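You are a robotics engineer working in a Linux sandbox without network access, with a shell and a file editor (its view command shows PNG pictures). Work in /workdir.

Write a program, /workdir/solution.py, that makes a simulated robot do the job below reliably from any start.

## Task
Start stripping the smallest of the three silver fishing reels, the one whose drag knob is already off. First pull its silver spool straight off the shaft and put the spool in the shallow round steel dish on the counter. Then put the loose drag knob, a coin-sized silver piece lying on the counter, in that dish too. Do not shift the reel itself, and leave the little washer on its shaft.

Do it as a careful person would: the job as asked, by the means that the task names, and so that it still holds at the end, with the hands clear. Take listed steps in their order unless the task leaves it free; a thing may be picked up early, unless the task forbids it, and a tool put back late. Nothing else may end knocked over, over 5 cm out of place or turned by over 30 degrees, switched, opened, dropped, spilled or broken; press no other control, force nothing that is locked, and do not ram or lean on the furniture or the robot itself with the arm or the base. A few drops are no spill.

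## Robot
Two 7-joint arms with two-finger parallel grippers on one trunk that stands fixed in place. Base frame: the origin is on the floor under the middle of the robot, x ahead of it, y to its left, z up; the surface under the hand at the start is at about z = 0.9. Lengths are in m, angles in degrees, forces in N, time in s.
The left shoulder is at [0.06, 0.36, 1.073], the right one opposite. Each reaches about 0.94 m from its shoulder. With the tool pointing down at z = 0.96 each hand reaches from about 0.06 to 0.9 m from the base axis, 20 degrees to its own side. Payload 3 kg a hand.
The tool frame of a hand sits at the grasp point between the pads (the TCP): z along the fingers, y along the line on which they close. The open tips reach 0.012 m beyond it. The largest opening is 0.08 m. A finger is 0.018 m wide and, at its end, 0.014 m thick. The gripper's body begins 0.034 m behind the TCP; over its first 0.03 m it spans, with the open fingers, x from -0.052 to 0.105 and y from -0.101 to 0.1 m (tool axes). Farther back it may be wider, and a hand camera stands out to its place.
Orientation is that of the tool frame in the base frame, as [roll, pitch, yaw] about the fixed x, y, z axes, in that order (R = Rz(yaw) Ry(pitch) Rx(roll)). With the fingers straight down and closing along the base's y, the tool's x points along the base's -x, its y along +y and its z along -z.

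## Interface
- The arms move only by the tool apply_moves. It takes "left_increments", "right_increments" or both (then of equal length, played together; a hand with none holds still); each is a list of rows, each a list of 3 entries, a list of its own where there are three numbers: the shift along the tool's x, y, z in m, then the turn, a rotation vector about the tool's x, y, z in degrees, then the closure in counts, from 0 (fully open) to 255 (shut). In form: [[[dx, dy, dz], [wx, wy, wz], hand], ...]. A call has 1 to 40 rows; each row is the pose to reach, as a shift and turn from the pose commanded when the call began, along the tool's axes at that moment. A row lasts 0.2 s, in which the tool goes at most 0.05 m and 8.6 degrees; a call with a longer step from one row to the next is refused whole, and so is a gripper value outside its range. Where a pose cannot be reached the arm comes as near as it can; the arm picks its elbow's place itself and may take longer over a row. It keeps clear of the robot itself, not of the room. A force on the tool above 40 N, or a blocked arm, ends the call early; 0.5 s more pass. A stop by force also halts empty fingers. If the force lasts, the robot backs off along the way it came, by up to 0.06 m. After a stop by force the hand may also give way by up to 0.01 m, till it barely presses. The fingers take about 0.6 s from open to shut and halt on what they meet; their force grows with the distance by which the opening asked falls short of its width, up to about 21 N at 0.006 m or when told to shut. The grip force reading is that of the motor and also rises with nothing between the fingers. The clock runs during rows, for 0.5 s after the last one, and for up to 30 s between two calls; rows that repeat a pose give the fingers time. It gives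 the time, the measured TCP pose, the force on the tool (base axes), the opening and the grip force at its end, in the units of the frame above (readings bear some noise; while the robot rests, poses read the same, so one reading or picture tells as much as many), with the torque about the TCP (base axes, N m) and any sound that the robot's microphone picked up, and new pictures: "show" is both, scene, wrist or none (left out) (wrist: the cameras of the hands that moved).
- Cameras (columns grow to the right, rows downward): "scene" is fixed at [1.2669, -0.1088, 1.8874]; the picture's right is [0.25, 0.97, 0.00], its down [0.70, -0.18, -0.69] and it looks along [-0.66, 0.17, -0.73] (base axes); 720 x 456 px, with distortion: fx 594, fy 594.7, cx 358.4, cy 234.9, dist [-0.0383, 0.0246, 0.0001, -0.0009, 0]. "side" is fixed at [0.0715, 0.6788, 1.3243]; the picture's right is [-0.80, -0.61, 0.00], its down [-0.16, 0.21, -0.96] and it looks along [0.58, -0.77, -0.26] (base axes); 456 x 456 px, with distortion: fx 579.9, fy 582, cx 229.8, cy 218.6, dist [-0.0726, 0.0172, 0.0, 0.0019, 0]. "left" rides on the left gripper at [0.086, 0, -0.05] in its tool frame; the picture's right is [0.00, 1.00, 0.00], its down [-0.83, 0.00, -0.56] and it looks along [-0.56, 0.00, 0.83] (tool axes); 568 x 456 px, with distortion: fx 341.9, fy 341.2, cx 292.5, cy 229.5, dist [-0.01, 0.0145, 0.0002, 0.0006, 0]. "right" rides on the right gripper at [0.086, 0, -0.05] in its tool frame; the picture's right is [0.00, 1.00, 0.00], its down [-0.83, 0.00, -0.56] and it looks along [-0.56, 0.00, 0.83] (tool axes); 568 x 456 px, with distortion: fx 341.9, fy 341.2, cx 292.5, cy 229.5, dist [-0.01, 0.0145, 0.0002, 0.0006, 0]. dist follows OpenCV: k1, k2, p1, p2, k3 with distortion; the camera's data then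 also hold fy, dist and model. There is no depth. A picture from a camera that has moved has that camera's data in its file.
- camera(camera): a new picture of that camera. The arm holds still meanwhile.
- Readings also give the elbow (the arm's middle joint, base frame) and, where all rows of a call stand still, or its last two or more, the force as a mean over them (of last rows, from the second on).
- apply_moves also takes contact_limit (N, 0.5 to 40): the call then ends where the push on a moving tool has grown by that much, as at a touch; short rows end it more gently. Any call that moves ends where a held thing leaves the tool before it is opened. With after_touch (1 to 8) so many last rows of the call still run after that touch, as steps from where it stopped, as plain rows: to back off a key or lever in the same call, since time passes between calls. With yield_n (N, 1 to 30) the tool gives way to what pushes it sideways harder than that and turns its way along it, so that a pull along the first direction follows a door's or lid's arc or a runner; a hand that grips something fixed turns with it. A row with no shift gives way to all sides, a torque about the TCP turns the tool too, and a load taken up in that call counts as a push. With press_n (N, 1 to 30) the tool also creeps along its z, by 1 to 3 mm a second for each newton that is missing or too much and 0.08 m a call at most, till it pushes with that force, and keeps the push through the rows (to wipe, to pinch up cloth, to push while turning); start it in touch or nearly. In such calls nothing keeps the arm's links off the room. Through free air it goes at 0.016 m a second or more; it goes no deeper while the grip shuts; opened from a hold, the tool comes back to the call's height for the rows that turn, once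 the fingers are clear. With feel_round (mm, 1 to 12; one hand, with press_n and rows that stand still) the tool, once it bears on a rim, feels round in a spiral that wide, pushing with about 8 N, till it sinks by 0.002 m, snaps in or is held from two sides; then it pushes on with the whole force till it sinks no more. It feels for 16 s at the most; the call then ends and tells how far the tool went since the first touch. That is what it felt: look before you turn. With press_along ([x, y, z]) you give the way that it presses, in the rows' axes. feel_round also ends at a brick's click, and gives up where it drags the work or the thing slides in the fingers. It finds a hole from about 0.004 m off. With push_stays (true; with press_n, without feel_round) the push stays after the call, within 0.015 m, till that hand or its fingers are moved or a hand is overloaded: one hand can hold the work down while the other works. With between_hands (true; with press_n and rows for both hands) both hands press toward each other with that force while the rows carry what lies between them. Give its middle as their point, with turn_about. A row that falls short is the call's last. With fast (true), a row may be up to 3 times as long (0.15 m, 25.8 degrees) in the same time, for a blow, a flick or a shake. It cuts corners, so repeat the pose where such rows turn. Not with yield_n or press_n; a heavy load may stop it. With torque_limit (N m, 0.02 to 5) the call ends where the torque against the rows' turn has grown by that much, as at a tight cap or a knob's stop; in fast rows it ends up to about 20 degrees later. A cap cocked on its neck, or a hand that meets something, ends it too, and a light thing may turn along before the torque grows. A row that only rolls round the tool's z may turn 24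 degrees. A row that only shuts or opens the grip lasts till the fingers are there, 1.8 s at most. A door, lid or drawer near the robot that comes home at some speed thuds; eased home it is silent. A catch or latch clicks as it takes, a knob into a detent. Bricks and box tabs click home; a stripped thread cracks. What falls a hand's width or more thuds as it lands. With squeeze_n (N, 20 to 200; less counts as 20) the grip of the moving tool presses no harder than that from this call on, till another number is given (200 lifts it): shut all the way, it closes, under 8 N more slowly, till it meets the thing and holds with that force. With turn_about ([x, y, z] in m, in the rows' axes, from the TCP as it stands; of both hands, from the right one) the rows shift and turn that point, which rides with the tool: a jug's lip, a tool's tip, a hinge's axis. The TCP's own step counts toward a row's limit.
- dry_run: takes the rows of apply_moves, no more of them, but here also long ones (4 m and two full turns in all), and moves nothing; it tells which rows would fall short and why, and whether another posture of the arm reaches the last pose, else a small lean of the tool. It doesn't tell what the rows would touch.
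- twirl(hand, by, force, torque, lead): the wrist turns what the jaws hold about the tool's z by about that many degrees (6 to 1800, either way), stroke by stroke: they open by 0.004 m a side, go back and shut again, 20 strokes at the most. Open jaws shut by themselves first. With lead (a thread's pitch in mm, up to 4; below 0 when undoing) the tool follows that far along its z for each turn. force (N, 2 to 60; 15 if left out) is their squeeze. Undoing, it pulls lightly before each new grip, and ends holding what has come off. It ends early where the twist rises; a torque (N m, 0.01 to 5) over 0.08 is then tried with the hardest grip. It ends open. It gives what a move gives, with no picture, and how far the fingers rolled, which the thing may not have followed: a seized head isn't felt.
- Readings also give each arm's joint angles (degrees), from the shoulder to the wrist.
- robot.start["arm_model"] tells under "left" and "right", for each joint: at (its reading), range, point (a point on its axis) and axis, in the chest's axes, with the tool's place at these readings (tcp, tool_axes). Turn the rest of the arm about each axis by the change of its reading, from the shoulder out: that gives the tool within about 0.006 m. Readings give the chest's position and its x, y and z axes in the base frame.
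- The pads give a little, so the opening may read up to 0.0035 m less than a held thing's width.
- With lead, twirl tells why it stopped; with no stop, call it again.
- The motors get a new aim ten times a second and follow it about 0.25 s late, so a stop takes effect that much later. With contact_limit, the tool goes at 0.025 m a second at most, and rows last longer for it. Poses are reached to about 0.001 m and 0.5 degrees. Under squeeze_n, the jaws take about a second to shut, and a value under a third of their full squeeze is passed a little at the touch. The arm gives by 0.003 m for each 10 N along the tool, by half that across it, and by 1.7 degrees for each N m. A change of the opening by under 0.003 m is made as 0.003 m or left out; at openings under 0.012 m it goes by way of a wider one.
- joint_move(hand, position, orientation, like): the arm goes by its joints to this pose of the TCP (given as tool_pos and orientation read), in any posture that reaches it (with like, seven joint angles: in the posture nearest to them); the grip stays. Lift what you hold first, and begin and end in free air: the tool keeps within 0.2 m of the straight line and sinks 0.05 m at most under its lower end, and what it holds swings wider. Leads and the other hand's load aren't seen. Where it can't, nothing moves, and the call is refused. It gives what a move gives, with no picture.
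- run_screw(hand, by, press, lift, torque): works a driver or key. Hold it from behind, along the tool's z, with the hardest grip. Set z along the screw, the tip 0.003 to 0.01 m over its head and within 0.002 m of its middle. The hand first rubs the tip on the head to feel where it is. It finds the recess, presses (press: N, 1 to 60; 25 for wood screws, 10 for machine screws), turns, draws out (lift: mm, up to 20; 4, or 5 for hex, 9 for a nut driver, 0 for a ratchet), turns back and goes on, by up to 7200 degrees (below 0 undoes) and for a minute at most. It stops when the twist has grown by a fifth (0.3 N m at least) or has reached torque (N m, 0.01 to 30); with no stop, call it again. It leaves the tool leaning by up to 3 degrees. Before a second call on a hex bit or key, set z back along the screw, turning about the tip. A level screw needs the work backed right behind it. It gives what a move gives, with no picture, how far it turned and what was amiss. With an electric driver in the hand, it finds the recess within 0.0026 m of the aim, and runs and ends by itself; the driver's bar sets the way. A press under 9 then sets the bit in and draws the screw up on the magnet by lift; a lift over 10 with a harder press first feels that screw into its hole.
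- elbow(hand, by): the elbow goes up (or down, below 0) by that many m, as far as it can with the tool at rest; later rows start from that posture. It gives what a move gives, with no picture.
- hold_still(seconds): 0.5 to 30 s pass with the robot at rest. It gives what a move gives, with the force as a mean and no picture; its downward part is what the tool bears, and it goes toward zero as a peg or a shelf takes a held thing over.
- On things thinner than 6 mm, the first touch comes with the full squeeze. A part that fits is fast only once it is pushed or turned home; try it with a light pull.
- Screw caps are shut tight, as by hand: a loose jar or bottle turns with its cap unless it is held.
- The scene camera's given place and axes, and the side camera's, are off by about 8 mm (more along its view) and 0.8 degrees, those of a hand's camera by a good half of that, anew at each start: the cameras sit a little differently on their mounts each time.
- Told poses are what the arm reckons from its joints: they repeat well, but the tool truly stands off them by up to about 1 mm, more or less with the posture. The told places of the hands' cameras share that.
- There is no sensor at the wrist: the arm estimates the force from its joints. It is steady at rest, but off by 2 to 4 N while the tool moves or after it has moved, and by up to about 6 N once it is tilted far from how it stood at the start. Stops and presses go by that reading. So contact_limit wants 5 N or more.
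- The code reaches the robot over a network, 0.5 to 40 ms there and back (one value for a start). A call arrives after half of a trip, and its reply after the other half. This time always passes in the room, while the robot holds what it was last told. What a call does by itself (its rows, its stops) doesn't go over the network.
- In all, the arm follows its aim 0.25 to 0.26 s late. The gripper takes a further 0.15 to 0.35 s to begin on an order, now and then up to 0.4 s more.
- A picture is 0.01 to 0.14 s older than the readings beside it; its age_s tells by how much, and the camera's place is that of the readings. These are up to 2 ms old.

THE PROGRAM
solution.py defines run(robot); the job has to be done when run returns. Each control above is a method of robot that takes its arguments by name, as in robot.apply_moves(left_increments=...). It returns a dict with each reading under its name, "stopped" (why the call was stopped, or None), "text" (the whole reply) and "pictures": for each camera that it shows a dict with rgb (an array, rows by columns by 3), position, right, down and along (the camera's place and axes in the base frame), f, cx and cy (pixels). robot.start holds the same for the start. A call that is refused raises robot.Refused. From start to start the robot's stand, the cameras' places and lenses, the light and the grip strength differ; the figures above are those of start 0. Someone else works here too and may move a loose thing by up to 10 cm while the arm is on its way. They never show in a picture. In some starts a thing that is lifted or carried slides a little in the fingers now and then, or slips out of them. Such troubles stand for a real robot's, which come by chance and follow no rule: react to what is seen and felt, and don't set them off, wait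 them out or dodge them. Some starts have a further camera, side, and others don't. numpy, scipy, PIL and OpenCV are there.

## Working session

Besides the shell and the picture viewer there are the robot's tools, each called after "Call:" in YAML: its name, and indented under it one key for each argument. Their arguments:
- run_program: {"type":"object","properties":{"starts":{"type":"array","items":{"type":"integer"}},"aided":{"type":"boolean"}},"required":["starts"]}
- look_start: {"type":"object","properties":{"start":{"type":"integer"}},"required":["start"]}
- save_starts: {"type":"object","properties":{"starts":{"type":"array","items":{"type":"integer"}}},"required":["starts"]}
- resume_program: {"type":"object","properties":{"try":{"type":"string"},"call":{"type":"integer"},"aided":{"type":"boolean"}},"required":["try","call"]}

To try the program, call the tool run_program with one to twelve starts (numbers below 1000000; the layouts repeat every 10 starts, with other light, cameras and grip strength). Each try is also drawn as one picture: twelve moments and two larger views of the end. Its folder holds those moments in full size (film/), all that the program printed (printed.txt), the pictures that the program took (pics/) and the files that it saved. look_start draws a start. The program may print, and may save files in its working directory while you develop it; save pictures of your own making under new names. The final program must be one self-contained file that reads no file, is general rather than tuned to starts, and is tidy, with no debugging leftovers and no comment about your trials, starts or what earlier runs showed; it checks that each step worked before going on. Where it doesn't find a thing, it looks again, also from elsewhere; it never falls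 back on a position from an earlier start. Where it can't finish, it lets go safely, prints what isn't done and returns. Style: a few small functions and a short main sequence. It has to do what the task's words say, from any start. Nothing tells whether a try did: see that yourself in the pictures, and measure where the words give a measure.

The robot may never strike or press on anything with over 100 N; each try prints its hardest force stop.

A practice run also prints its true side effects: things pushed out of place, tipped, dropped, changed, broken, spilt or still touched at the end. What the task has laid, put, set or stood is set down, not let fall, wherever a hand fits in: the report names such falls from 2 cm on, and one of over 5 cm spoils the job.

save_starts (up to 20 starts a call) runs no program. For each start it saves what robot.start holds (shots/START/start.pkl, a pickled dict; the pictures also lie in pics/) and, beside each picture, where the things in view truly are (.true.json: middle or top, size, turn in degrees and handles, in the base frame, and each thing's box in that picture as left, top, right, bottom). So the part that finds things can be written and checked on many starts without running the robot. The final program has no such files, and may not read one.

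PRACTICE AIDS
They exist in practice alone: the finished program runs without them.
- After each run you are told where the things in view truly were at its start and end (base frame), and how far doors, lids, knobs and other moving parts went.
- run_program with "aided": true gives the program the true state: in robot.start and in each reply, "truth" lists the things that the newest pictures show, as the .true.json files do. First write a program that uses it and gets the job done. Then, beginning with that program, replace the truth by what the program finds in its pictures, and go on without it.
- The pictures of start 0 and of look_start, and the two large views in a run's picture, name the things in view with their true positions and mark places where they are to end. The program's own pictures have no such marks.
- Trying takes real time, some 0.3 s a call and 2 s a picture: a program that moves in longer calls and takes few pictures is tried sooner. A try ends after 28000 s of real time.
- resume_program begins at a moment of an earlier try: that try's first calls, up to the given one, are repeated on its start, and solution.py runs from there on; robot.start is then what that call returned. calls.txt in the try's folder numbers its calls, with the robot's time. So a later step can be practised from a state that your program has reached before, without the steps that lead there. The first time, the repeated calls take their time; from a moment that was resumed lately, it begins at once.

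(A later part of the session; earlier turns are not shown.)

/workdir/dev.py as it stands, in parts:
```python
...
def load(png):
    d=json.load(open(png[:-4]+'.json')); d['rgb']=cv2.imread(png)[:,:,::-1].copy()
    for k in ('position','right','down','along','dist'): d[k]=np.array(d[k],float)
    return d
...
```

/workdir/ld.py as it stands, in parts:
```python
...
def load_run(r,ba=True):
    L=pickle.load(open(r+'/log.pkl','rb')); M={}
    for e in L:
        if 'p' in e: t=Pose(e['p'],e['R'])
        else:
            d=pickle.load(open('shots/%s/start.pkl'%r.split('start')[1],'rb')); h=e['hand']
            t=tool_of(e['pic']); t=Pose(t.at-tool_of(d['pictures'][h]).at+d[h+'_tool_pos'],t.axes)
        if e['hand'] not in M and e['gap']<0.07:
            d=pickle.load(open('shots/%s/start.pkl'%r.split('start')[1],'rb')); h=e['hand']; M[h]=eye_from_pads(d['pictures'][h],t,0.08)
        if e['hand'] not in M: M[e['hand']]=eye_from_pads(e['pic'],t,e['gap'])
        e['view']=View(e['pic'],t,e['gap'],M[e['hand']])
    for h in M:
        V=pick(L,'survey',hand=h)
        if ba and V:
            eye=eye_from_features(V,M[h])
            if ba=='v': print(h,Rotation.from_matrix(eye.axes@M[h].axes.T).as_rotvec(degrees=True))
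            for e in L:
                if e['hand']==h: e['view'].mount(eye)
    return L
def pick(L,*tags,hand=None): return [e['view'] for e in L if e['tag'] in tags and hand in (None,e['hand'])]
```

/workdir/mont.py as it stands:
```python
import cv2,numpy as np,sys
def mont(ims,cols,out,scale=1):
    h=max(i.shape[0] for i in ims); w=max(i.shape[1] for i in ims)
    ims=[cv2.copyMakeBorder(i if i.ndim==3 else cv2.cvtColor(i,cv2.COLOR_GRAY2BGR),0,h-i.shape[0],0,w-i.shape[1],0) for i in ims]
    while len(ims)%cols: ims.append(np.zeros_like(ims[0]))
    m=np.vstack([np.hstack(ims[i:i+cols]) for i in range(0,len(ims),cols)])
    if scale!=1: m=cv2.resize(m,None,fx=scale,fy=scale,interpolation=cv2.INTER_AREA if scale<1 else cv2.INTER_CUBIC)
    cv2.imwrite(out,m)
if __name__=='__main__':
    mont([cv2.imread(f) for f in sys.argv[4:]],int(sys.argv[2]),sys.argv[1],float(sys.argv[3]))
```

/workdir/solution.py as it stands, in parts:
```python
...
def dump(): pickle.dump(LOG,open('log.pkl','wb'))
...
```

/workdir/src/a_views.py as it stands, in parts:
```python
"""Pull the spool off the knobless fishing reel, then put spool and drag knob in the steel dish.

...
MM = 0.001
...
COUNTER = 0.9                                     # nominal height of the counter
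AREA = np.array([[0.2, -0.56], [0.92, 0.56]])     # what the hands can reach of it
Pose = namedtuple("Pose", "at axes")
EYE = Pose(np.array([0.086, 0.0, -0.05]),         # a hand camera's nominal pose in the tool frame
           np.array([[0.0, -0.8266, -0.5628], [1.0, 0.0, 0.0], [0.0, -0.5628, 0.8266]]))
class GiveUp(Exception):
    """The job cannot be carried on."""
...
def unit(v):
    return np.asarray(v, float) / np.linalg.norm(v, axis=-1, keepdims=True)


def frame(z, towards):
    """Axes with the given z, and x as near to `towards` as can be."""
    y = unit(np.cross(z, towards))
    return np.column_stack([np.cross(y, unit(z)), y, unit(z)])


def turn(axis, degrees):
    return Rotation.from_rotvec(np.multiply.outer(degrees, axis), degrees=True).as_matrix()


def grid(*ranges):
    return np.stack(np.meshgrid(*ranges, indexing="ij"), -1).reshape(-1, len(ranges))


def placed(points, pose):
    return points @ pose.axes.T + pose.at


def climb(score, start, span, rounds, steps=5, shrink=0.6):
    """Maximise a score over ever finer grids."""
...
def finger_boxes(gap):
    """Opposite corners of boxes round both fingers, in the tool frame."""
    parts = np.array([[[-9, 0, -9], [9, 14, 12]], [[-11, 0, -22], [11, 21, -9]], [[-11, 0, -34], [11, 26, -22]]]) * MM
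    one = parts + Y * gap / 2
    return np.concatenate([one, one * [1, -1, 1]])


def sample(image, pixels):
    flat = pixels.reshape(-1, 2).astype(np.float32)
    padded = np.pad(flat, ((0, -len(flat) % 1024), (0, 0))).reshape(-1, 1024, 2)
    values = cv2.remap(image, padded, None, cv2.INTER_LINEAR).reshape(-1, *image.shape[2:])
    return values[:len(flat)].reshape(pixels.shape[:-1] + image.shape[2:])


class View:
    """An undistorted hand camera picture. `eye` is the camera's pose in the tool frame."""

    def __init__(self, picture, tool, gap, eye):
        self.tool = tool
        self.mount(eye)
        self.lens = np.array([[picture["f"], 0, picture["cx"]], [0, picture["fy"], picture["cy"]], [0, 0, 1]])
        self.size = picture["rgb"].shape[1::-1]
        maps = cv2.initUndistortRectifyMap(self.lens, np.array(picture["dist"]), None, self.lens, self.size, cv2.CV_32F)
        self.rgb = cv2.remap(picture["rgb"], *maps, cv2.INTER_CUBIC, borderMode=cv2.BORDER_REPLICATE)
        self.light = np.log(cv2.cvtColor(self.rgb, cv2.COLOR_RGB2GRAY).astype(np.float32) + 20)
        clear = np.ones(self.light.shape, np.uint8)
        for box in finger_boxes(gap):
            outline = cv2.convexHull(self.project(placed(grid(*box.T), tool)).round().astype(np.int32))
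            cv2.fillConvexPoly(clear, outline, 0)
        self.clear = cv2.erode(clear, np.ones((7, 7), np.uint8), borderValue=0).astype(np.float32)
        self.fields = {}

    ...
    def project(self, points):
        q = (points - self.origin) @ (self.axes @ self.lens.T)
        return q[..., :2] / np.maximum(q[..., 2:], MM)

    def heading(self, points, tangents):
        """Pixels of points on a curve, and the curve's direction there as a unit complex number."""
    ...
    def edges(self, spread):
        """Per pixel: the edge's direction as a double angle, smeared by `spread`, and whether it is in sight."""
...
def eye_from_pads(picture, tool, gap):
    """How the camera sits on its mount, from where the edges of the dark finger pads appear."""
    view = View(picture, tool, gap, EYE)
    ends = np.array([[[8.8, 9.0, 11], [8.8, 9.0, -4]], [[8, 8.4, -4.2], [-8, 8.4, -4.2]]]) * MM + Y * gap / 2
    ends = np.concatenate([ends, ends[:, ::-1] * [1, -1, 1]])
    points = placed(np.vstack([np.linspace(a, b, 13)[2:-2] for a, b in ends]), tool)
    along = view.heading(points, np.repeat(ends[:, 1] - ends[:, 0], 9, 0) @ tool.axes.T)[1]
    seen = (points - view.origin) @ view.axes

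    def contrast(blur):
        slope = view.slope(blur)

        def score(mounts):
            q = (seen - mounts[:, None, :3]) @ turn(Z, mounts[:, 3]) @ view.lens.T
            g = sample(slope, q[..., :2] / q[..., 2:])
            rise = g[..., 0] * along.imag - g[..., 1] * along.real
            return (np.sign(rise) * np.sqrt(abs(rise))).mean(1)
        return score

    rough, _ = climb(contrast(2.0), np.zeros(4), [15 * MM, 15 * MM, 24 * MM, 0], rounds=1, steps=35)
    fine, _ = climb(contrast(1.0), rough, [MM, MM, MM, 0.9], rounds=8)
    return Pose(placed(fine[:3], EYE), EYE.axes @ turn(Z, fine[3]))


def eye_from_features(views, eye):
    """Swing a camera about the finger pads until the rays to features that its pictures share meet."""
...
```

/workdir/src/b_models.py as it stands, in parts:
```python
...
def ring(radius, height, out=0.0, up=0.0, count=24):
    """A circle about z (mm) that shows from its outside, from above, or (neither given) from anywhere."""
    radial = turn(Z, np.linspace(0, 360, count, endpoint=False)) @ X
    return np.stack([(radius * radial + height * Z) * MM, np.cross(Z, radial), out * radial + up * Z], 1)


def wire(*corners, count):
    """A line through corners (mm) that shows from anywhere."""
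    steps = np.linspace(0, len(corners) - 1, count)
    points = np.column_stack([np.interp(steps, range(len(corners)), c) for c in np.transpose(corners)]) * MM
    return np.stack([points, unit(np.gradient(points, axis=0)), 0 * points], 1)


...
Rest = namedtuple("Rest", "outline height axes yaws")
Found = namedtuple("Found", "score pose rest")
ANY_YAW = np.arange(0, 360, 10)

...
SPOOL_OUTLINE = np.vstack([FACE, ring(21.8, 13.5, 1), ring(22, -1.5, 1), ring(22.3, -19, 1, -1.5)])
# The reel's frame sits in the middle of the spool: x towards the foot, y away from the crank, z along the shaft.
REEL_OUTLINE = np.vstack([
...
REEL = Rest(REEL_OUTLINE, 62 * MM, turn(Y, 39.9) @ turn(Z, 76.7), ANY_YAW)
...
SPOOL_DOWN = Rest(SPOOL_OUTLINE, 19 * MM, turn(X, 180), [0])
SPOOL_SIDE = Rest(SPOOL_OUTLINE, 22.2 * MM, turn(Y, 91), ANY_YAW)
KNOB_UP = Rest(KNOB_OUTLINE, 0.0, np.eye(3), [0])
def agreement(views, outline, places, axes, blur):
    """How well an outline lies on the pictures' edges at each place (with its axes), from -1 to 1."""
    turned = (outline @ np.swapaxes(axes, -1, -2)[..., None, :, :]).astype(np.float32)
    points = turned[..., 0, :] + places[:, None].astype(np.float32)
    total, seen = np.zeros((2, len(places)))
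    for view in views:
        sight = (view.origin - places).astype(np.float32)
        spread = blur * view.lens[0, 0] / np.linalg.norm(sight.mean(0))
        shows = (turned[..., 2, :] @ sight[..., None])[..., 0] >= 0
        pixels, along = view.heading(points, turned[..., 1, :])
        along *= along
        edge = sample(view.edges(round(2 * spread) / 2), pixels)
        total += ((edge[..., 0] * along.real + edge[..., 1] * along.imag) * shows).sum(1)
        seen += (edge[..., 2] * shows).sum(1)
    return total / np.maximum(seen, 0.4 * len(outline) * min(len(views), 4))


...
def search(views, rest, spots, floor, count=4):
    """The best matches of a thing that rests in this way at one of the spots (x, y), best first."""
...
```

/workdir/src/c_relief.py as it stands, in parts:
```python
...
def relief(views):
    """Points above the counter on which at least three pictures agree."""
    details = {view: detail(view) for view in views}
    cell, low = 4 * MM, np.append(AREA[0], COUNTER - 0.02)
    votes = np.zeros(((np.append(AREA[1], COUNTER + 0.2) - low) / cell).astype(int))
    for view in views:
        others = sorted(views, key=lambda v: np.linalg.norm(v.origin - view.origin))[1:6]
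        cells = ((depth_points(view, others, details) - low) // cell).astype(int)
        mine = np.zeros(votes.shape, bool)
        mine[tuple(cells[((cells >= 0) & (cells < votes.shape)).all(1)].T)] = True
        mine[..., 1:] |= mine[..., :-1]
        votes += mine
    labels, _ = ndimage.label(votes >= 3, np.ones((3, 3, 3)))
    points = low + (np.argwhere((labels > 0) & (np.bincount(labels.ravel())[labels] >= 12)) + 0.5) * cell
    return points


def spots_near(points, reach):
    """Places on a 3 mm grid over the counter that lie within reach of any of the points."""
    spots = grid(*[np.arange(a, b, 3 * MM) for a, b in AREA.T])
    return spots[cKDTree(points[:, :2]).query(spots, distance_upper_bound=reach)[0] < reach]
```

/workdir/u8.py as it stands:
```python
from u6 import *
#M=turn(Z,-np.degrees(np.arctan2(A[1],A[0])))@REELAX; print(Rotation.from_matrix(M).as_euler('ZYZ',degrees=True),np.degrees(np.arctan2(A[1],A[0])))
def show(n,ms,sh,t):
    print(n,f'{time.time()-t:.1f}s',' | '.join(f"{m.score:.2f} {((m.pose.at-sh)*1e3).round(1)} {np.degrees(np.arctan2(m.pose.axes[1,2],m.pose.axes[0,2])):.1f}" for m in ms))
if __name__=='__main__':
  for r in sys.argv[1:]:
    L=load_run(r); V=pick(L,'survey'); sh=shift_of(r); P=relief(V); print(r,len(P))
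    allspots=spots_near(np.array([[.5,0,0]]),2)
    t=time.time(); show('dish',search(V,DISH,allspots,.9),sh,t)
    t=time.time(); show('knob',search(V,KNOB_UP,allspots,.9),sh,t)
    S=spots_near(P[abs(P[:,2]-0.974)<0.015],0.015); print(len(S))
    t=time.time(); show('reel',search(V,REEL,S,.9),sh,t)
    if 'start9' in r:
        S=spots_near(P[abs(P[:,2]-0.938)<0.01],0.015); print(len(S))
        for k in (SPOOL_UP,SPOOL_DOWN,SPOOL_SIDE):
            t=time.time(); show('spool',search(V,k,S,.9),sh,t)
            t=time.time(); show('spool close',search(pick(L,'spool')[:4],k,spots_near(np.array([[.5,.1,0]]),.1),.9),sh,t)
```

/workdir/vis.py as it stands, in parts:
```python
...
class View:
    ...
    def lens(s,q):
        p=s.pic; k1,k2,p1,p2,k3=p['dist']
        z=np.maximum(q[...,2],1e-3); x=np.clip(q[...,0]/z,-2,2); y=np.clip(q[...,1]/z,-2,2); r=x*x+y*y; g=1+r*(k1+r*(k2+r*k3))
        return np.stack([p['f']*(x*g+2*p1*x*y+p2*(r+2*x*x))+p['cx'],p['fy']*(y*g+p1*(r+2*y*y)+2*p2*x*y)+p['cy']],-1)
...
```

View /workdir/v/a.png

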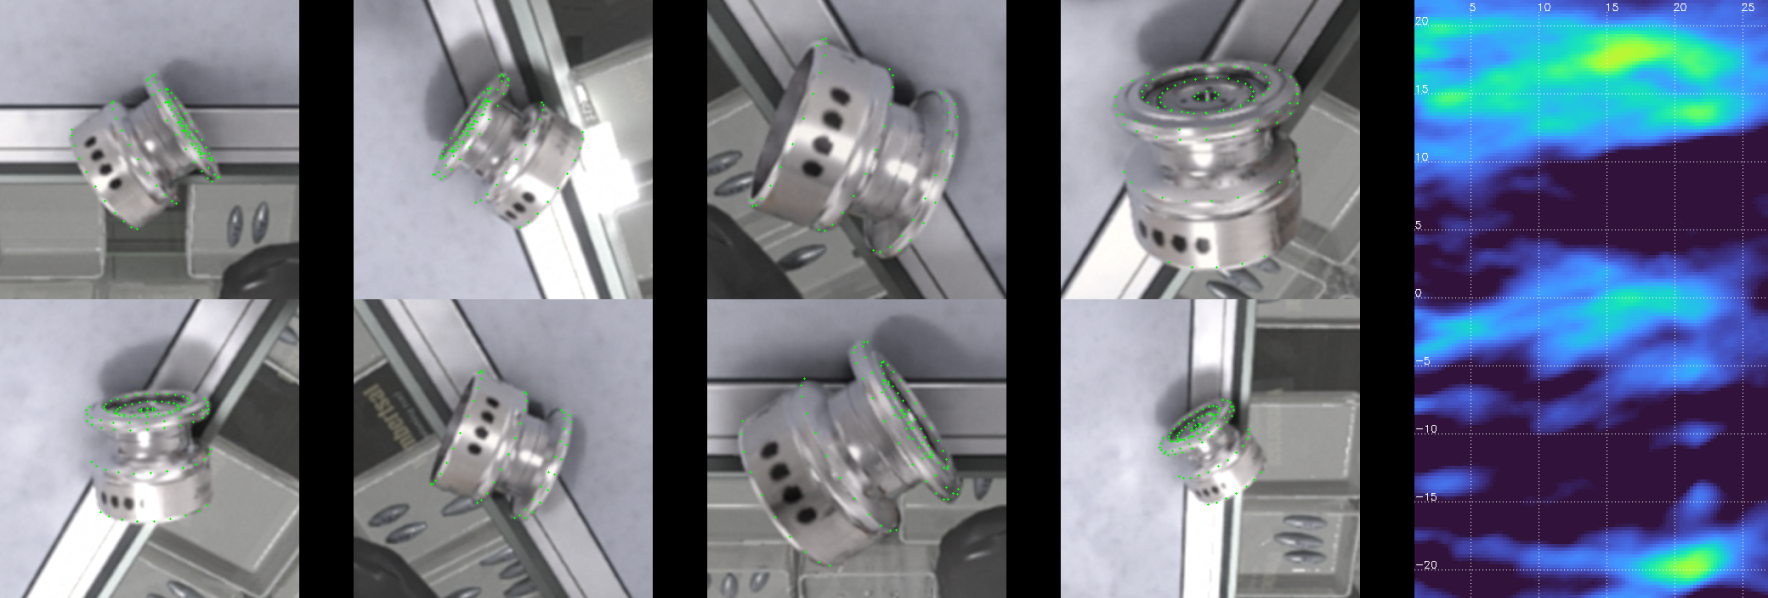

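```bash
cd /workdir && python3 - <<'E'
s=open('src/b_models.py').read()
s=s.replace('''def wire(''','''def flank(radius, height):
    """Lines along z round a cylinder (mm): its contour, and the streaks that shiny metal shows."""
    samples = ring(radius, height, out=1)
    samples[:, 1] = Z
    return samples


def wire(''')
s=s.replace('''SPOOL_SIDE = Rest(SPOOL_OUTLINE,''','''SPOOL_SIDE = Rest(SIDE_OUTLINE,''')
s=s.replace('''# The reel's frame''','''SIDE_OUTLINE = np.vstack([ring(15.3, 17, up=1), ring(21.8, 13.5, 1), ring(21.5, -1, 1), ring(22, -19.5, 1, -1.5),
                          flank(22.3, -8), flank(22.3, -16), flank(13, 7)])
# The reel's frame''')
s=s.replace('''        total += ((edge[..., 0] * along.real + edge[..., 1] * along.imag) * shows).sum(1)
        seen += (edge[..., 2] * shows).sum(1)
''','''        weight = edge[..., 2] * shows
        along -= CENTER*((along * weight).sum(1) / (weight.sum(1) + 1))[:, None]
        total += ((edge[..., 0] * along.real + edge[..., 1] * along.imag) * shows).sum(1)
        seen += weight.sum(1)
''')
s=s.replace("ANY_YAW =","CENTER=1\nANY_YAW =",1)
open('src/b_models.py','w').write(s)
E
cat > u11.py <<'E'
from u6 import *
import ld
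from u8 import show
L=load_run('runs/010_start9'); V=pick(L,'survey'); C=pick(L,'spool'); sh=0
P=relief(V); S=spots_near(P[abs(P[:,2]-0.94)<0.008],0.012); print(len(S))
L2=load_run('runs/009_start10'); V2=pick(L2,'survey'); P=relief(V2); S2=spots_near(P[abs(P[:,2]-0.974)<0.015],0.012)
for c in (0,1):
    ld.CENTER=c
    t=time.time(); show('spool',search(V,SPOOL_SIDE,S,.9,6),sh,t)
    t=time.time(); show('close',search(C[:4],SPOOL_SIDE,spots_near(np.array([[.51,.092,0]]),.1),.9),sh,t)
    t=time.time(); show('reel',search(V2,REEL,S2,.9),sh,t)
E
python3 u11.py
```

```text
2775
spool 14.2s 0.33 [509.   93.9 919.7] 125.2 | 0.21 [544.5 343.1 915.2] -174.0 | 0.19 [600.7 342.3 930.3] -86.2 | 0.15 [ 582.6 -296.8  915.3] 153.4 | 0.14 [638.7 314.  926.8] -111.4 | 0.14 [658.  325.  922.3] 11.1
close 3.4s 0.33 [509.3  93.  918.2] 124.2 | 0.25 [538.  181.8 914. ] -178.4 | 0.24 [538.  162.9 914. ] 180.0 | 0.23 [539.1  -6.  914. ] 179.4
reel 12.2s 0.42 [670.1  81.8 960.7] 93.0 | 0.26 [ 711.  -193.4  969.5] 61.4 | 0.22 [ 713.8 -194.2  965.3] 62.9 | 0.19 [803.9 451.8 968.1] 117.6
spool 13.0s 0.32 [509.   93.9 919.7] 125.3 | 0.20 [544.6 342.9 917. ] -173.7 | 0.15 [ 583.1 -301.1  920.1] 160.9 | 0.14 [638.7 314.  926.8] -111.2 | 0.13 [ 617.7 -325.1  920.5] 158.8 | 0.13 [592.7 341.7 922.3] -83.9
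close 2.9s 0.32 [509.4  93.2 919. ] 124.6 | 0.25 [538.  181.7 914. ] -178.4 | 0.24 [538.  162.9 914. ] 180.0 | 0.22 [539.   -6.  914.1] 179.4
reel 10.4s 0.40 [670.1  81.8 960.6] 93.1 | 0.25 [ 713.3 -191.7  970.2] 61.4 | 0.19 [678.1  89.5 962.6] 161.4 | 0.17 [ 729.5 -198.2  963.1] 109.5
```

```bash
cd /workdir && cat > src/b_models.py <<'E'


# ---------------------------------------------------------------- shapes
# An outline is an array of edge samples: a point, the edge's direction, the side from which it shows.

def ring(radius, height, out=0.0, up=0.0, count=24):
    """A circle about z (mm) that shows from its outside, from above, or (neither given) from anywhere."""
    radial = turn(Z, np.linspace(0, 360, count, endpoint=False)) @ X
    return np.stack([(radius * radial + height * Z) * MM, np.cross(Z, radial), out * radial + up * Z], 1)


def flank(radius, height):
    """Lines along z round a cylinder (mm): its contour, and the streaks that shiny metal shows."""
    samples = ring(radius, height, out=1)
    samples[:, 1] = Z
    return samples


def wire(*corners, count):
    """A line through corners (mm) that shows from anywhere."""
    steps = np.linspace(0, len(corners) - 1, count)
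    points = np.column_stack([np.interp(steps, range(len(corners)), c) for c in np.transpose(corners)]) * MM
    return np.stack([points, unit(np.gradient(points, axis=0)), 0 * points], 1)


FACE = np.vstack([ring(2.8, 14.7, up=1, count=8), ring(11.2, 15, up=1), ring(15.3, 17, up=1), ring(21.8, 16, 1, 1.5)])
SPOOL_ENDS = np.vstack([FACE, ring(21.8, 13.5, 1), ring(22, -1.5, 1), ring(22.3, -19, 1, -1.5)])
SPOOL_SIDES = np.vstack([ring(15.3, 17, up=1), ring(21.8, 13.5, 1), ring(21.5, -1, 1), ring(22, -19.5, 1, -1.5),
                         flank(22.3, -8), flank(22.3, -16), flank(13, 7)])
# The reel's frame sits in the middle of its spool: x towards the foot, y away from the crank, z along the shaft.
BAIL = wire((-35, -27, 5), (-41, -16, 8.5), (-43, 0, 10), (-40, 13, 10), (-31, 26, 8.5), (-17, 33.5, 5.5), count=20)
STEM = np.vstack([wire((28, 1.5, -39), (60, 2, -31), count=8), wire((28, 2, -45), (48, 1, -39), count=6)])
FOOT = np.vstack([wire((71, 5.4, -52), (70, 4, -9), count=12), wire((71, -5.4, -52), (70, -4, -9), count=8)])

# A grip, in the thing's frame: where the fingertips go (mm), the line they close along (None: any), its width (mm).
Grip = namedtuple("Grip", "tips line width")
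# A way to rest on the counter: the origin's height (mm), the axes at yaw 0, whether yaw shows,
# the radius and the top (mm) of the room taken up, and the grips.
Rest = namedtuple("Rest", "outline height axes directed radius top grips")
Thing = namedtuple("Thing", "name least_score rests")
Found = namedtuple("Found", "score pose rest")

LEVEL = np.eye(3)
DISH = Thing("dish", 0.4, [
    Rest(np.vstack([ring(63, 18, count=32), ring(56.5, 18, count=32), ring(49.2, 2)]), 0, LEVEL, False, 63, 20, [])])
DISH_WALL = np.vstack([ring(r, h, count=72) for r, h in ((52, 9), (56, 19), (63, 20))])[:, 0]
DISH_FLOOR, DISH_FLOOR_RADIUS = 4 * MM, 50 * MM
REEL = Thing("knobless reel", 0.3, [
    Rest(np.vstack([FACE, ring(22, -1.5, 1, count=16), BAIL, STEM, FOOT]), 62, turn(Y, 40) @ turn(Z, 77), True, 23, 82, [])])
SPOOL = Thing("spool", 0.22, [
    Rest(SPOOL_ENDS, 19, LEVEL, False, 23, 38, [Grip((0, 0, 7), None, 43)]),
    Rest(SPOOL_ENDS, 19, turn(X, 180), False, 23, 38, [Grip((0, 0, -5), None, 44)]),
    Rest(SPOOL_SIDES, 22, turn(Y, 91), True, 26, 45, [Grip((12, 0, -10), Y, 44), Grip((-6, 0, 0), Z, 38)])])
KNOB = Thing("drag knob", 0.3, [
    Rest(ring(13.8, 3, count=32), 0, LEVEL, False, 14, 12, [Grip((0, 0, 0), None, 27)])])


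# ---------------------------------------------------------------- matching

def agreement(views, outline, places, axes, blur):
    """How well an outline lies on the pictures' edges at each place (with its axes), from -1 to 1."""
    turned = (outline @ np.swapaxes(axes, -1, -2)[..., None, :, :]).astype(np.float32)
    points = turned[..., 0, :] + places[:, None].astype(np.float32)
    total, seen = np.zeros((2, len(places)))
    for view in views:
        sight = (view.origin - places).astype(np.float32)
        spread = blur * view.lens[0, 0] / np.linalg.norm(sight.mean(0))
        shows = (turned[..., 2, :] @ sight[..., None])[..., 0] >= 0
        pixels, along = view.heading(points, turned[..., 1, :])
        along *= along
        edge = sample(view.edges(round(2 * spread) / 2), pixels)
        total += ((edge[..., 0] * along.real + edge[..., 1] * along.imag) * shows).sum(1)
        seen += (edge[..., 2] * shows).sum(1)
    return total / np.maximum(seen, 0.4 * len(outline) * min(len(views), 4))


def refine(views, rest, pose):
    """The best match within a few millimetres and degrees of a pose. One picture can't tell the height."""
    def moved(steps):
        return pose.at + steps[..., :3] * MM, turn(Z, steps[..., 3]) @ pose.axes

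    step, span = np.zeros(4), np.array([3, 3, 2.5 * (len(views) > 1), 6 * (rest.directed and len(views) > 1)])
    for blur, share in ((1.2 * MM, 1), (0.5 * MM, 0.25)):
        step, score = climb(lambda s: agreement(views, rest.outline, *moved(s), blur), step, span * share, rounds=4)
    return Found(score, Pose(*moved(step)), rest)


def is_bright(views, point):
    """Whether what lies at a point is about as light as its pictures, as silver is and black plastic isn't."""
    patch = point + ring(5, 0)[:, 0]
    tones = [sample(v.light, v.project(patch)).mean() - np.median(v.light)
             for v in views if sample(v.clear, v.project(patch)).min() > 0.9]
    return bool(tones) and np.median(tones) > -0.4


def search(views, rest, spots, floor):
    """The few best matches of a silver thing that rests in this way at one of the spots (x, y)."""
    places = np.column_stack([spots, np.full(len(spots), floor + rest.height * MM)])
    attitudes = turn(Z, np.arange(0, 360, 10) if rest.directed else [0]) @ rest.axes
    parts = np.array_split(places, len(places) // 1000 + 1)
    scores = np.array([np.concatenate([agreement(views, rest.outline[::2], part, axes, 1.6 * MM) for part in parts])
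                       for axes in attitudes])
    matches = []
    while len(matches) < 4 and scores.max() > 0:
        attitude, spot = np.unravel_index(scores.argmax(), scores.shape)
        matches.append(refine(views, rest, Pose(places[spot], attitudes[attitude])))
        scores[:, np.linalg.norm(places - places[spot], axis=1) < 10 * MM] = 0
    return [match for match in matches if rest.top > 15 or is_bright(views, match.pose.at)]


def best_match(views, thing, spots, floor):
    """The thing, resting in any of its ways at one of the spots, or None."""
    matches = [match for rest in thing.rests if len(spots) for match in search(views, rest, spots, floor)]
    return max((m for m in matches if m.score >= thing.least_score), key=lambda m: m.score, default=None)


def spots_round(point, reach):
    """Places on a 3 mm grid over the counter within reach of a point."""
    spots = grid(*[np.arange(a, b, 3 * MM) for a, b in AREA.T])
    return spots[np.linalg.norm(spots - point[:2], axis=1) < reach]
E
python3 - <<'E'
s=open('src/c_relief.py').read()
s=s[:s.index("    points = low +")]+'''    solid = (labels > 0) & (np.bincount(labels.ravel())[labels] >= 12)
    columns = np.argwhere(solid.any(2))
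    tops = (solid * np.arange(solid.shape[2])).max(2)[tuple(columns.T)]
    return low + (np.column_stack([columns, tops]) + [0.5, 0.5, 0]) * cell
'''
s=s.replace('"""Points above the counter on which at least three pictures agree."""','"""The tops of what stands on the counter, as points on which at least three pictures agree."""')
s+='''

def spots_under(tops, height):
    """Places over the counter with a patch of tops round them at about this height."""
    spots = spots_round(AREA.mean(0), np.inf)
    level = cKDTree(tops[abs(tops[:, 2] - height) < 14 * MM, :2])
    return spots[level.query_ball_point(spots, 22 * MM, return_length=True) >= 20]


# ---------------------------------------------------------------- room for the hands

HAND = np.array([[[-22, -102, -60], [22, 102, -34]], [[-32, -102, -110], [32, 102, -50]],
                 [[-52, -18, -110], [-20, 18, -34]], [[68, -18, -110], [106, 18, -34]]]) * MM


def clearances(pose, boxes, points):
    """For each box of a hand in this pose, its distance from the nearest of the points."""
    near = (points[np.linalg.norm(points - pose.at, axis=1) < 0.17] - pose.at) @ pose.axes
    outside = np.maximum(boxes.min(1)[:, None] - near, near - boxes.max(1)[:, None]).clip(0)
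    return np.linalg.norm(outside, axis=2).min(1, initial=0.05)


def crowding(pose, boxes, points):
    return np.exp(-clearances(pose, boxes, points) / (8 * MM)).sum()


def bulk(found):
    """Points on the top and the side of the room that a thing takes up."""
    rest = found.rest
    rings = [ring(rest.radius * r, rest.top * h - rest.height) for r, h in ((1, 1), (0.5, 1), (1, 0.6), (1, 0.3))]
    return found.pose.at + np.vstack(rings)[:, 0]


def apart(a, b):
    """The level distance between points."""
    return np.linalg.norm((a - b)[..., :2], axis=-1)
'''
open('src/c_relief.py','w').write(s)
s=open('src/a_views.py').read()
s=s.replace('''`eye` is the camera's pose in the tool frame."""

    def __init__(self, picture, tool, gap, eye):''','''`eye` is the camera's pose and `boxes` hide parts, both in the tool frame."""

    def __init__(self, picture, tool, eye, boxes):''').replace("for box in finger_boxes(gap):","for box in boxes:").replace("View(picture, tool, gap, EYE)","View(picture, tool, EYE, [])")
open('src/a_views.py','w').write(s)
s=open('ld.py').read()
s=s.replace("View(e['pic'],t,e['gap'],M[e['hand']])","View(e['pic'],t,M[e['hand']],e.get('boxes',finger_boxes(e['gap'])))"); open('ld.py','w').write(s)
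E
cat > src/d_arm.py <<'E'


# ---------------------------------------------------------------- arms

# What a hand holds, in the tool frame: the box round it, the middle of its underside, and which way is up.
Load = namedtuple("Load", "box base up")
ABOVE_ALL = COUNTER + 0.19      # fingers at this height pass over everything on the counter


def upright(at, yaw=0.0, lean=0.0):
    """Fingers down; the camera on the robot's side at yaw 0; lean tips the fingers away from the camera."""
    return Pose(np.array(at, float), turn(Z, yaw) @ turn(Y, -lean) @ frame(-Z, -X))


def shifted(pose, by):
    return Pose(pose.at + by, pose.axes)


def raised(pose, height):
    return shifted(pose, max(height - pose.at[2], 0) * Z)


def angle(a, b):
    return np.degrees(Rotation.from_matrix(a.axes.T @ b.axes).magnitude())


def between(a, b, pace):
    """Poses on the straight way from a to b, one for each row."""
    spin = Rotation.from_matrix(a.axes.T @ b.axes).as_rotvec(degrees=True)
    count = int(max(np.linalg.norm(b.at - a.at) / pace, angle(a, b) / 8)) + 1
    return [Pose(a.at + (b.at - a.at) * t, a.axes @ turn(spin, t)) for t in np.arange(1, count + 1) / count]


class Arm:
    def __init__(self, robot, side):
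        self.robot, self.side = robot, side
        self.sign = 1 if side == "left" else -1
        self.closure, self.load = 0, None
        self.note(robot.start)
        self.eye = eye_from_pads(robot.start["pictures"][side], self.pose, self.gap)

    def note(self, reply):
        axes = Rotation.from_euler("xyz", reply[self.side + "_orientation"], degrees=True).as_matrix()
        self.pose = Pose(np.array(reply[self.side + "_tool_pos"]), axes)
        self.gap = reply[self.side + "_finger_gap"]
        if self.gap < 3 * MM or "left the tool" in (reply["stopped"] or ""):
            self.load = None

    def boxes(self):
        """Boxes round the fingers and what they hold."""
        return np.array([*finger_boxes(self.gap)] + ([self.load.box] if self.load else []))

    def look(self):
        return View(self.robot.camera(camera=self.side)["pictures"][self.side], self.pose, self.eye, self.boxes())

    def rows(self, poses):
        at, axes = self.pose
        spins = [Rotation.from_matrix(axes.T @ pose.axes).as_rotvec(degrees=True) for pose in poses]
        return {self.side + "_increments": [[((pose.at - at) @ axes).tolist(), spin.tolist(), self.closure]
                                            for pose, spin in zip(poses, spins)]}

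    def reaches(self, *poses):
        try:
            return "fall short" not in self.robot.dry_run(**self.rows(poses))["text"]
        except self.robot.Refused:
            return False

    def move(self, *poses, pace=0.04, **options):
        """Go straight from pose to pose. True if the hand got there and nothing stopped it."""
        way = [step for a, b in zip((self.pose,) + poses, poses) for step in between(a, b, pace)] + [poses[-1]]
        for i in range(0, len(way), 40):
            reply = self.robot.apply_moves(**self.rows(way[i:i + 40]), **options)
            self.note(reply)
            if reply["stopped"]:
                return False
        return np.linalg.norm(self.pose.at - poses[-1].at) < 5 * MM

    def creep(self, pose, limit=8):
        """Go slowly, and stop at a touch."""
        return self.move(pose, pace=4 * MM, contact_limit=limit)

    def travel(self, pose):
        """Go up, across above everything, and down."""
        return self.move(raised(self.pose, ABOVE_ALL), raised(pose, ABOVE_ALL), pose)

    def park(self):
        self.travel(upright([0.45, 0.38 * self.sign, COUNTER + 0.3]))

    def jaws(self, opening):
        self.closure = round(255 * (1 - min(opening / 0.08, 1)))
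        self.note(self.robot.apply_moves(**self.rows([self.pose])))

    def shut_on(self, width):
        """Shut the fingers. True if they hold something about this wide."""
        self.jaws(0)
        return abs(self.gap - width) < min(4 * MM, 0.6 * width)

    def release(self):
        self.load = None
        self.jaws(self.gap + 10 * MM)
E
cat > src/e_bench.py <<'E'


# ---------------------------------------------------------------- the counter as a whole

class Bench:
    """The two arms, and what they last saw of the counter."""

    def __init__(self, robot):
        self.arms = [Arm(robot, "left"), Arm(robot, "right")]
        self.floor = COUNTER
        self.surveys = 0
        self.views = self.tops = self.dish = None
        self.contents = {}

    def survey(self):
        """Picture the whole counter with both hands, from other sides each time, and find the dish."""
        for _ in range(3):
            for arm in self.arms:
                arm.park()
                arm.jaws(0.08)
            self.views = [view for arm in self.arms for view in self.sweep(arm, yaw=(0, 30, 60)[self.surveys % 3])]
            self.surveys += 1
            self.tops = relief(self.views)
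            self.dish = best_match(self.views, DISH, spots_round(AREA.mean(0), np.inf), self.floor)
            if self.dish:
                self.floor = self.dish.pose.at[2]
                self.contents = {}
                return
        raise GiveUp("the dish was not found")

    def sweep(self, arm, yaw):
        views = []
        for x, y in zip(itertools.cycle((0.55, 0.66, 0.48, 0.60, 0.40)), np.linspace(0.38, 0.02, 10)):
            arm.move(upright([x, y * arm.sign, COUNTER + 0.29], -yaw * arm.sign, -12))
            views.append(arm.look())
        arm.park()
        if not self.surveys:
            arm.eye = eye_from_features(views, arm.eye)
        return views

    def spot(self, thing):
        """A thing in the last survey, or None. A tall one must show in the relief as well."""
        top = max(rest.top for rest in thing.rests) * MM
        spots = spots_under(self.tops, self.floor + top - 5 * MM) if top > 0.03 else spots_round(AREA.mean(0), np.inf)
        return best_match(self.views, thing, spots, self.floor)

    def find(self, thing):
        for attempt in range(3):
            if attempt:
                self.survey()
            found = self.spot(thing)
            if found:
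                return found
        raise GiveUp(f"the {thing.name} was not found")

    def in_dish(self, found):
        return apart(found.pose.at, self.dish.pose.at) < DISH_FLOOR_RADIUS + (8 - found.rest.radius) * MM

    def forget(self, point, radius):
        """Clear the relief round a point."""
        self.tops = self.tops[apart(self.tops, point) > radius]

    def obstacles(self):
        """Points that the hands keep off. The dish mirrors too much for the relief, so its shape stands in."""
        tops = self.tops[(self.tops[:, 2] > self.floor + 8 * MM) & (apart(self.tops, self.dish.pose.at) > 0.075)]
        return np.vstack([tops, self.dish.pose.at + DISH_WALL, *map(bulk, self.contents.values())])

    def dish_is_at(self, found):
        """Take note of where the dish now is. True if that is where it was."""
        shift = (found.pose.at - self.dish.pose.at) * [1, 1, 0]
        self.forget(self.dish.pose.at, 0.075)
        self.dish = found._replace(pose=shifted(self.dish.pose, shift))
        self.contents = {name: c._replace(pose=shifted(c.pose, shift)) for name, c in self.contents.items()}
        return np.linalg.norm(shift) < 4 * MM


def still_there(views, thing, found):
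    """The thing matched anew, if the pictures show it where it was; else None."""
    again = refine(views, found.rest, found.pose)
    return again if again.score >= 0.8 * thing.least_score and apart(again.pose.at, found.pose.at) < 5 * MM else None


def looks_from(arm, poses):
    """Pictures from the poses; the first is reached from above."""
    views = []
    for pose in poses:
        (arm.move if views else arm.travel)(pose)
        views.append(arm.look())
    return views


# ---------------------------------------------------------------- pulling the spool

def facing_spool(reel, height, x=0, y=0):
    """The pulling hand, in line with the shaft at this height (mm) over the spool's middle."""
    return Pose(placed(np.array([x, y, height]) * MM, reel), reel.axes @ frame(-Z, Y))


def at_foot(reel, back):
    """The steadying hand, this far (mm) short of pinching the reel's foot plate."""
    axes = reel.axes @ turn(X, -5) @ frame(-Y, Z)
    return Pose(placed(np.array([71.5, 0, -13]) * MM, reel) - (8 + back) * MM * axes[:, 2], axes)


def cast_roles(bench, reel):
    """The arm that pulls and the arm that steadies the reel."""
    for puller, holder in (bench.arms, bench.arms[::-1]):
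        if puller.reaches(facing_spool(reel, 120), facing_spool(reel, 18)) and holder.reaches(at_foot(reel, 80), at_foot(reel, 0)):
            return puller, holder
    raise GiveUp("the hands do not reach the reel")


def steady_reel(puller, holder, reel):
    """Pinch the foot plate, so that the pull doesn't lift the reel. Returns the reel, or None if that failed."""
    puller.jaws(56 * MM)
    holder.jaws(24 * MM)
    views = looks_from(puller, [facing_spool(reel.pose, 120, y=-50), facing_spool(reel.pose, 90, x=40),
                                facing_spool(reel.pose, 90, x=-30)])
    reel = still_there(views, REEL, reel)
    if reel:
        reel = still_there(views + looks_from(holder, [at_foot(reel.pose, 80)]), REEL, reel)
    if not reel:
        return None
    holder.move(at_foot(reel.pose, 25))
    if holder.creep(at_foot(reel.pose, 0)) and still_there([puller.look()], REEL, reel) and holder.shut_on(2.5 * MM):
        return reel
    let_reel_go(holder)
    return None


def let_reel_go(holder):
    holder.jaws(20 * MM)
    holder.move(shifted(holder.pose, -0.07 * holder.pose.axes[:, 2]), pace=0.02)
    holder.park()


def spool_on_shaft(puller, reel):
    """The spool's pose, seated or part way up the shaft; None if it is not on the shaft."""
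    views = []
    for pose in (facing_spool(reel.pose, 90, x=-30), facing_spool(reel.pose, 70, x=15)):
        puller.move(pose)
        views.append(puller.look())
    places = reel.pose.at + np.outer(np.arange(0, 30) * MM, reel.pose.axes[:, 2])
    place = places[agreement(views, FACE, places, reel.pose.axes, 1.2 * MM).argmax()]
    found = refine(views, SPOOL.rests[0]._replace(outline=FACE), Pose(place, reel.pose.axes))
    return found.pose if found.score >= REEL.least_score else None


def draw_spool(puller, spool):
    """Take the spool by its lip, with a fingertip inside the bail, and draw it along the shaft."""
    puller.move(facing_spool(spool, 45))
    if puller.creep(facing_spool(spool, 26)):
        puller.jaws(49 * MM)
        if puller.creep(facing_spool(spool, 18)) and puller.shut_on(43 * MM):
            puller.load = Load(np.array([[-23, -23, -2], [23, 23, 38]]) * MM, 38 * MM * Z, -Z)
            if puller.creep(facing_spool(spool, 68), limit=20) and puller.load:
                return True
    puller.load = None
    puller.jaws(52 * MM)
    return False


def pull_spool(bench):
    """Take the spool off the reel. Returns the arm that holds it, or None if it came off and got away."""
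    for _ in range(3):
        reel = bench.find(REEL)
        puller, holder = cast_roles(bench, reel.pose)
        reel = steady_reel(puller, holder, reel)
        if reel:
            break
        bench.survey()
    else:
        raise GiveUp("the reel could not be steadied")
    try:
        for _ in range(4):
            spool = spool_on_shaft(puller, reel)
            if spool is None or draw_spool(puller, spool):
                break
            puller.move(facing_spool(spool, 70), pace=0.01)
        else:
            raise GiveUp("the spool does not come off the shaft")
    finally:
        let_reel_go(holder)
    bench.tops = np.vstack([bench.tops, placed(reel.rest.outline[:, 0], reel.pose)])
    if puller.load:
        aside = placed(np.array([140, 0, 76]) * MM, reel.pose)
        puller.move(Pose(aside, frame(-Z, puller.pose.axes[:, 0] - X)), pace=0.025)
    return puller if puller.load else None


# ---------------------------------------------------------------- loose things

def grasp_pose(found, grip, yaw, lean):
    """The hand's pose for a grip. A leaning hand works with the lower corners of its fingertips."""
    axes = upright(found.pose.at, yaw, lean).axes
    return Pose(placed(np.array(grip.tips) * MM, found.pose) - axes @ [6 * MM * np.sign(lean), 0, 12 * MM], axes)


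def grasp_yaws(found, grip):
    if grip.line is None:
        return np.arange(-170, 121, 10)
    x, y, _ = found.pose.axes @ grip.line
    return np.degrees(np.arctan2(y, x)) % 180 + np.array([90, -90, -270])


def plan_grasp(bench, found):
    """The arm, grip, yaw and lean that take a thing with the most room to spare."""
    points, choices = bench.obstacles(), []
    for grip in found.rest.grips:
        boxes = np.concatenate([finger_boxes((grip.width + 12) * MM), HAND])
        for yaw, lean in itertools.product(grasp_yaws(found, grip), (0, 12, -12, -25)):
            pose = grasp_pose(found, grip, yaw, lean)
            cost = crowding(pose, boxes, points) + abs(lean) / 40 + abs(yaw) / 600
            choices += [(cost + 0.3 * apart(pose.at, 0.36 * arm.sign * Y) + 0.05 * (yaw * arm.sign > 0), arm, grip, yaw, lean)
                        for arm in bench.arms if abs(yaw) < 180]
    for _, arm, grip, yaw, lean in sorted(choices, key=lambda choice: choice[0]):
        pose = grasp_pose(found, grip, yaw, lean)
        if arm.reaches(raised(pose, ABOVE_ALL), shifted(pose, -5 * MM * Z)):
            return arm, grip, yaw, lean
    return None


def pick_up(bench, thing, found):
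    """Pick a thing off the counter. Returns the arm that holds it, or None."""
    bench.forget(found.pose.at, (found.rest.radius + 9) * MM)
    plan = plan_grasp(bench, found)
    if not plan:
        raise GiveUp(f"no hand reaches the {thing.name}")
    arm, grip, yaw, lean = plan
    arm.jaws((grip.width + 12) * MM)
    pose = grasp_pose(found, grip, yaw, lean)
    high = raised(pose, ABOVE_ALL - 0.03)
    near = shifted(pose, 0.05 * Z)
    found = still_there(looks_from(arm, [shifted(high, -0.05 * X), high, near]), thing, found)
    if not found:
        return None
    pose = grasp_pose(found, grip, yaw, lean)
    on_counter = pose.at[2] < bench.floor + 0.02
    arm.creep(shifted(pose, 8 * MM * Z))
    if on_counter:
        arm.move(shifted(pose, -5 * MM * Z), pace=2 * MM, contact_limit=6)
    else:
        arm.creep(pose)
    if arm.pose.at[2] < pose.at[2] + 4 * MM and still_there([arm.look()], thing, found):
        if arm.shut_on(grip.width * MM):
            corners = (bulk(found) - pose.at) @ pose.axes
            base = (found.pose.at - found.rest.height * MM * Z - pose.at) @ pose.axes
            corners = np.vstack([corners, base])
            arm.load = Load(np.array([corners.min(0), corners.max(0)]), base, Z @ pose.axes)
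            return arm
        arm.jaws((grip.width + 12) * MM)
    return None


def plan_set_down(bench, arm):
    """The pose that rests the load on the dish's floor, off the middle and clear of what is there."""
    points = bench.obstacles()
    boxes = np.concatenate([finger_boxes(arm.gap + 10 * MM), HAND, [arm.load.box]])
    level = Rotation.align_vectors(Z, arm.pose.axes @ arm.load.up)[0].as_matrix() @ arm.pose.axes
    choices = []
    for radius, bearing, spin in grid((0.024, 0.032) if bench.contents else (0.021,), range(0, 360, 30), range(-90, 91, 15)):
        spot = bench.dish.pose.at + turn(Z, bearing) @ X * radius + DISH_FLOOR * Z
        axes = turn(Z, spin) @ level
        pose = Pose(spot - axes @ arm.load.base, axes)
        own_side = (spot - bench.dish.pose.at)[1] * arm.sign
        choices.append((crowding(pose, boxes, points) + abs(spin) / 600 - 5 * own_side, pose))
    return next((pose for _, pose in sorted(choices, key=lambda choice: choice[0])[:40]
                 if arm.reaches(shifted(pose, 0.03 * Z), pose)), None)


def carry(bench, arm, goal):
    """Take the load to over a pose, as low as what is in the way allows."""
    points, boxes = bench.obstacles(), np.concatenate([arm.boxes(), HAND])
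    low = goal.at[2] + 0.026
    way = [Pose(np.append(p.at[:2], low), p.axes) for p in [arm.pose] + between(arm.pose, goal, 0.02)]
    lifts = np.array([next((lift for lift in np.arange(0, 0.15, 4 * MM)
                            if clearances(shifted(p, lift * Z), boxes, points).min() > 7 * MM), 0.15) for p in way])
    steps = np.arange(len(way))
    lifts = (lifts - 0.015 * (abs(steps[:, None] - steps) - 1).clip(0)).max(1)
    return arm.move(*[shifted(p, lift * Z) for p, lift in zip(way, lifts)], pace=0.03)


def sight_dish(bench, arm):
    """The dish as the loaded hand sees it, from higher up if need be; or None."""
    spots = spots_round(bench.dish.pose.at, 0.13)
    for rise in (0, 0.05, 0.07):
        if rise:
            arm.move(shifted(arm.pose, rise * Z), pace=0.02)
        found = best_match([arm.look()], DISH, spots, bench.floor)
        if found:
            return found
    return None


def set_down(bench, arm):
    """Carry the load to the dish, lower it until it touches, and let go. True if that went to plan."""
    for _ in range(5):
        goal = plan_set_down(bench, arm)
        if goal is None or not carry(bench, arm, goal) or not arm.load:
            return False
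        dish = sight_dish(bench, arm)
        if not dish or not arm.load:
            return False
        if bench.dish_is_at(dish):
            arm.creep(shifted(goal, 7 * MM * Z))
            arm.move(shifted(goal, -6 * MM * Z), pace=2 * MM, contact_limit=6)
            if not arm.load or still_there([arm.look()], DISH, bench.dish):
                arm.release()
                return True
    return False


def let_go(bench, arm):
    """Put whatever the hand still holds down on the nearest free part of the counter."""
    if not arm.load:
        return
    points, boxes = bench.obstacles(), np.concatenate([finger_boxes(arm.gap + 10 * MM), HAND, [arm.load.box]])
    axes = Rotation.align_vectors(Z, arm.pose.axes @ arm.load.up)[0].as_matrix() @ arm.pose.axes
    poses = [Pose(np.append(spot, bench.floor) - axes @ arm.load.base, axes)
             for spot in grid(np.arange(0.35, 0.7, 0.03), np.arange(-0.3, 0.3, 0.03))]
    goal = min(poses, key=lambda pose: crowding(pose, boxes, points) + apart(pose.at, arm.pose.at))
    carry(bench, arm, goal)
    arm.creep(shifted(goal, -6 * MM * Z))
    arm.release()


def lie_in_dish(bench, arm, things):
    """Look into the dish from above. True if it holds all of the things."""
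    over = Pose(bench.dish.pose.at + 0.13 * Z, arm.pose.axes)
    arm.move(shifted(arm.pose, 0.05 * Z), pace=0.015)
    views = []
    for shift in ([0, 0, 0], [0.04, 0.03, 0], [-0.03, 0.04, 0], [0, -0.04, 0]):
        arm.move(shifted(over, shift))
        views.append(arm.look())
    arm.park()
    dish = still_there(views, DISH, bench.dish)
    if not dish:
        return False
    bench.dish_is_at(dish)
    for thing in things:
        found = best_match(views, thing, spots_round(dish.pose.at, 0.04), bench.floor + DISH_FLOOR)
        if not found or not bench.in_dish(found):
            return False
        bench.contents[thing.name] = found
    return True


def fill_dish(bench, things, arm):
    """Get the things into the dish in their order; `arm` may hold the first. What gets away is looked for again."""
    for _ in range(12):
        waiting = [thing for thing in things if thing.name not in bench.contents]
        if not waiting:
            return
        thing = waiting[0]
        if not arm:
            found = bench.find(thing)
            if bench.in_dish(found):
                bench.contents[thing.name] = found
                continue
            arm = pick_up(bench, thing, found)
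        if not (arm and set_down(bench, arm) and lie_in_dish(bench, arm, things[:things.index(thing) + 1])):
            if arm:
                let_go(bench, arm)
            bench.survey()
        arm = None
    raise GiveUp("too many attempts failed")


def run(robot):
    bench = Bench(robot)
    try:
        bench.survey()
        arm = pull_spool(bench)
        if not arm:
            bench.survey()
        fill_dish(bench, [SPOOL, KNOB], arm)
    except (GiveUp, robot.Refused) as trouble:
        for arm in bench.arms:
            let_go(bench, arm)
        missing = [thing.name for thing in (SPOOL, KNOB) if thing.name not in bench.contents]
        print(f"Not done: {trouble}. Not seen in the dish: {' and '.join(missing)}.")
    for arm in bench.arms:
        arm.park()
E
cat > devlog.py <<'E'


import pickle, sys, time
LOG=[]; NOW=[0]
def _tag():
    names=[]; f=sys._getframe(2)
    while f: names.append(f.f_code.co_name); f=f.f_back
    if 'sweep' in names: return 'survey'
    return next(n for n in names if n not in ('looks_from','look','_look','w'))
def _look(self):
    r=self.robot.camera(camera=self.side); p=r['pictures'][self.side]
    LOG.append(dict(tag=_tag(),hand=self.side,pic=p,gap=self.gap,p=self.pose.at,R=self.pose.axes,all=r.get('truth'),boxes=self.boxes(),t=NOW[0]))
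    return View(p,self.pose,self.eye,self.boxes())
Arm.look=_look
_note=Arm.note
def note(self,reply):
    had=self.load; _note(self,reply); NOW[0]=reply['time_s']
    if reply['stopped'] and 'as much as was asked' not in reply['stopped']: out('STOP',reply['stopped'][:70],fm(self.pose))
    elif reply['stopped']: out('touch',fm(self.pose))
    elif had and not self.load: out('lost',fm(self.pose))
Arm.note=note
TRACE=open('trace.txt','w')
def out(*a): print(f'{NOW[0]:.0f}',*a,file=TRACE,flush=True)
def fm(x):
    if isinstance(x,Found): return f'{x.score:.2f}@{(x.pose.at*1e3).round(1)}'+(f'az{np.degrees(np.arctan2(x.pose.axes[1,2],x.pose.axes[0,2])):.0f}' if x.rest.directed else f'z{x.pose.axes[2,2]:.0f}')
    if isinstance(x,Pose): return f'{(x.at*1e3).round(1)}y{np.degrees(np.arctan2(-x.axes[1,0],-x.axes[0,0])):.0f}'
    if isinstance(x,Thing): return x.name
    if isinstance(x,Arm): return x.side
    if isinstance(x,Grip): return f'w{x.width}'
    if isinstance(x,tuple): return ' '.join(map(fm,x))
    return str(x)
def wrap(n):
    g=globals()[n]
    def w(*a,**k):
        r=g(*a,**k); extra=''
        if n=='still_there' and not r: extra=fm(refine(a[0],a[2].rest,a[2].pose))
        out(n,*[x.name for x in a if isinstance(x,Thing)],*([len(a[0])] if isinstance(a[0],list) else []),fm(r),extra); return r
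    globals()[n]=w
for n in 'best_match still_there spool_on_shaft draw_spool plan_grasp plan_set_down set_down lie_in_dish pick_up'.split(): wrap(n)
_shut=Arm.shut_on
def shut(self,w):
    r=_shut(self,w); out('shut',self.side,self.gap,fm(self.pose)); return r
Arm.shut_on=shut
_move=Arm.move
def move(self,*poses,**k):
    r=_move(self,*poses,**k)
    if not r and 'contact_limit' not in k: out('short',self.side,fm(self.pose),fm(poses[-1]))
    if len(poses)>4: out('carry z',[int(p.at[2]*1e3) for p in poses])
    return r
Arm.move=move
_run=run
def run(robot):
    if 'arm_model' in robot.start and robot.start['pictures']:
        for h in ('left','right'):
            s=robot.start; LOG.append(dict(tag='start',hand=h,pic=s['pictures'][h],gap=s[h+'_finger_gap'],p=np.array(s[h+'_tool_pos']),R=Rotation.from_euler('xyz',s[h+'_orientation'],degrees=True).as_matrix(),all=s.get('truth')))
    try: _run(robot)
    finally: pickle.dump(LOG,open('log.pkl','wb'))
E
cat > mk.sh <<'E'
#!/bin/bash
cd /workdir; cat src/[a-e]_*.py "$@" > solution.py; python3 -c "import solution" ; rm -f trace.txt
E
chmod +x mk.sh; ./mk.sh devlog.py; wc -l solution.py; df -h /workdir | tail -1; du -sh runs
```

```text
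924 solution.py
/dev/vda        252G  2.1G   80G   3% /
518M	runs
```

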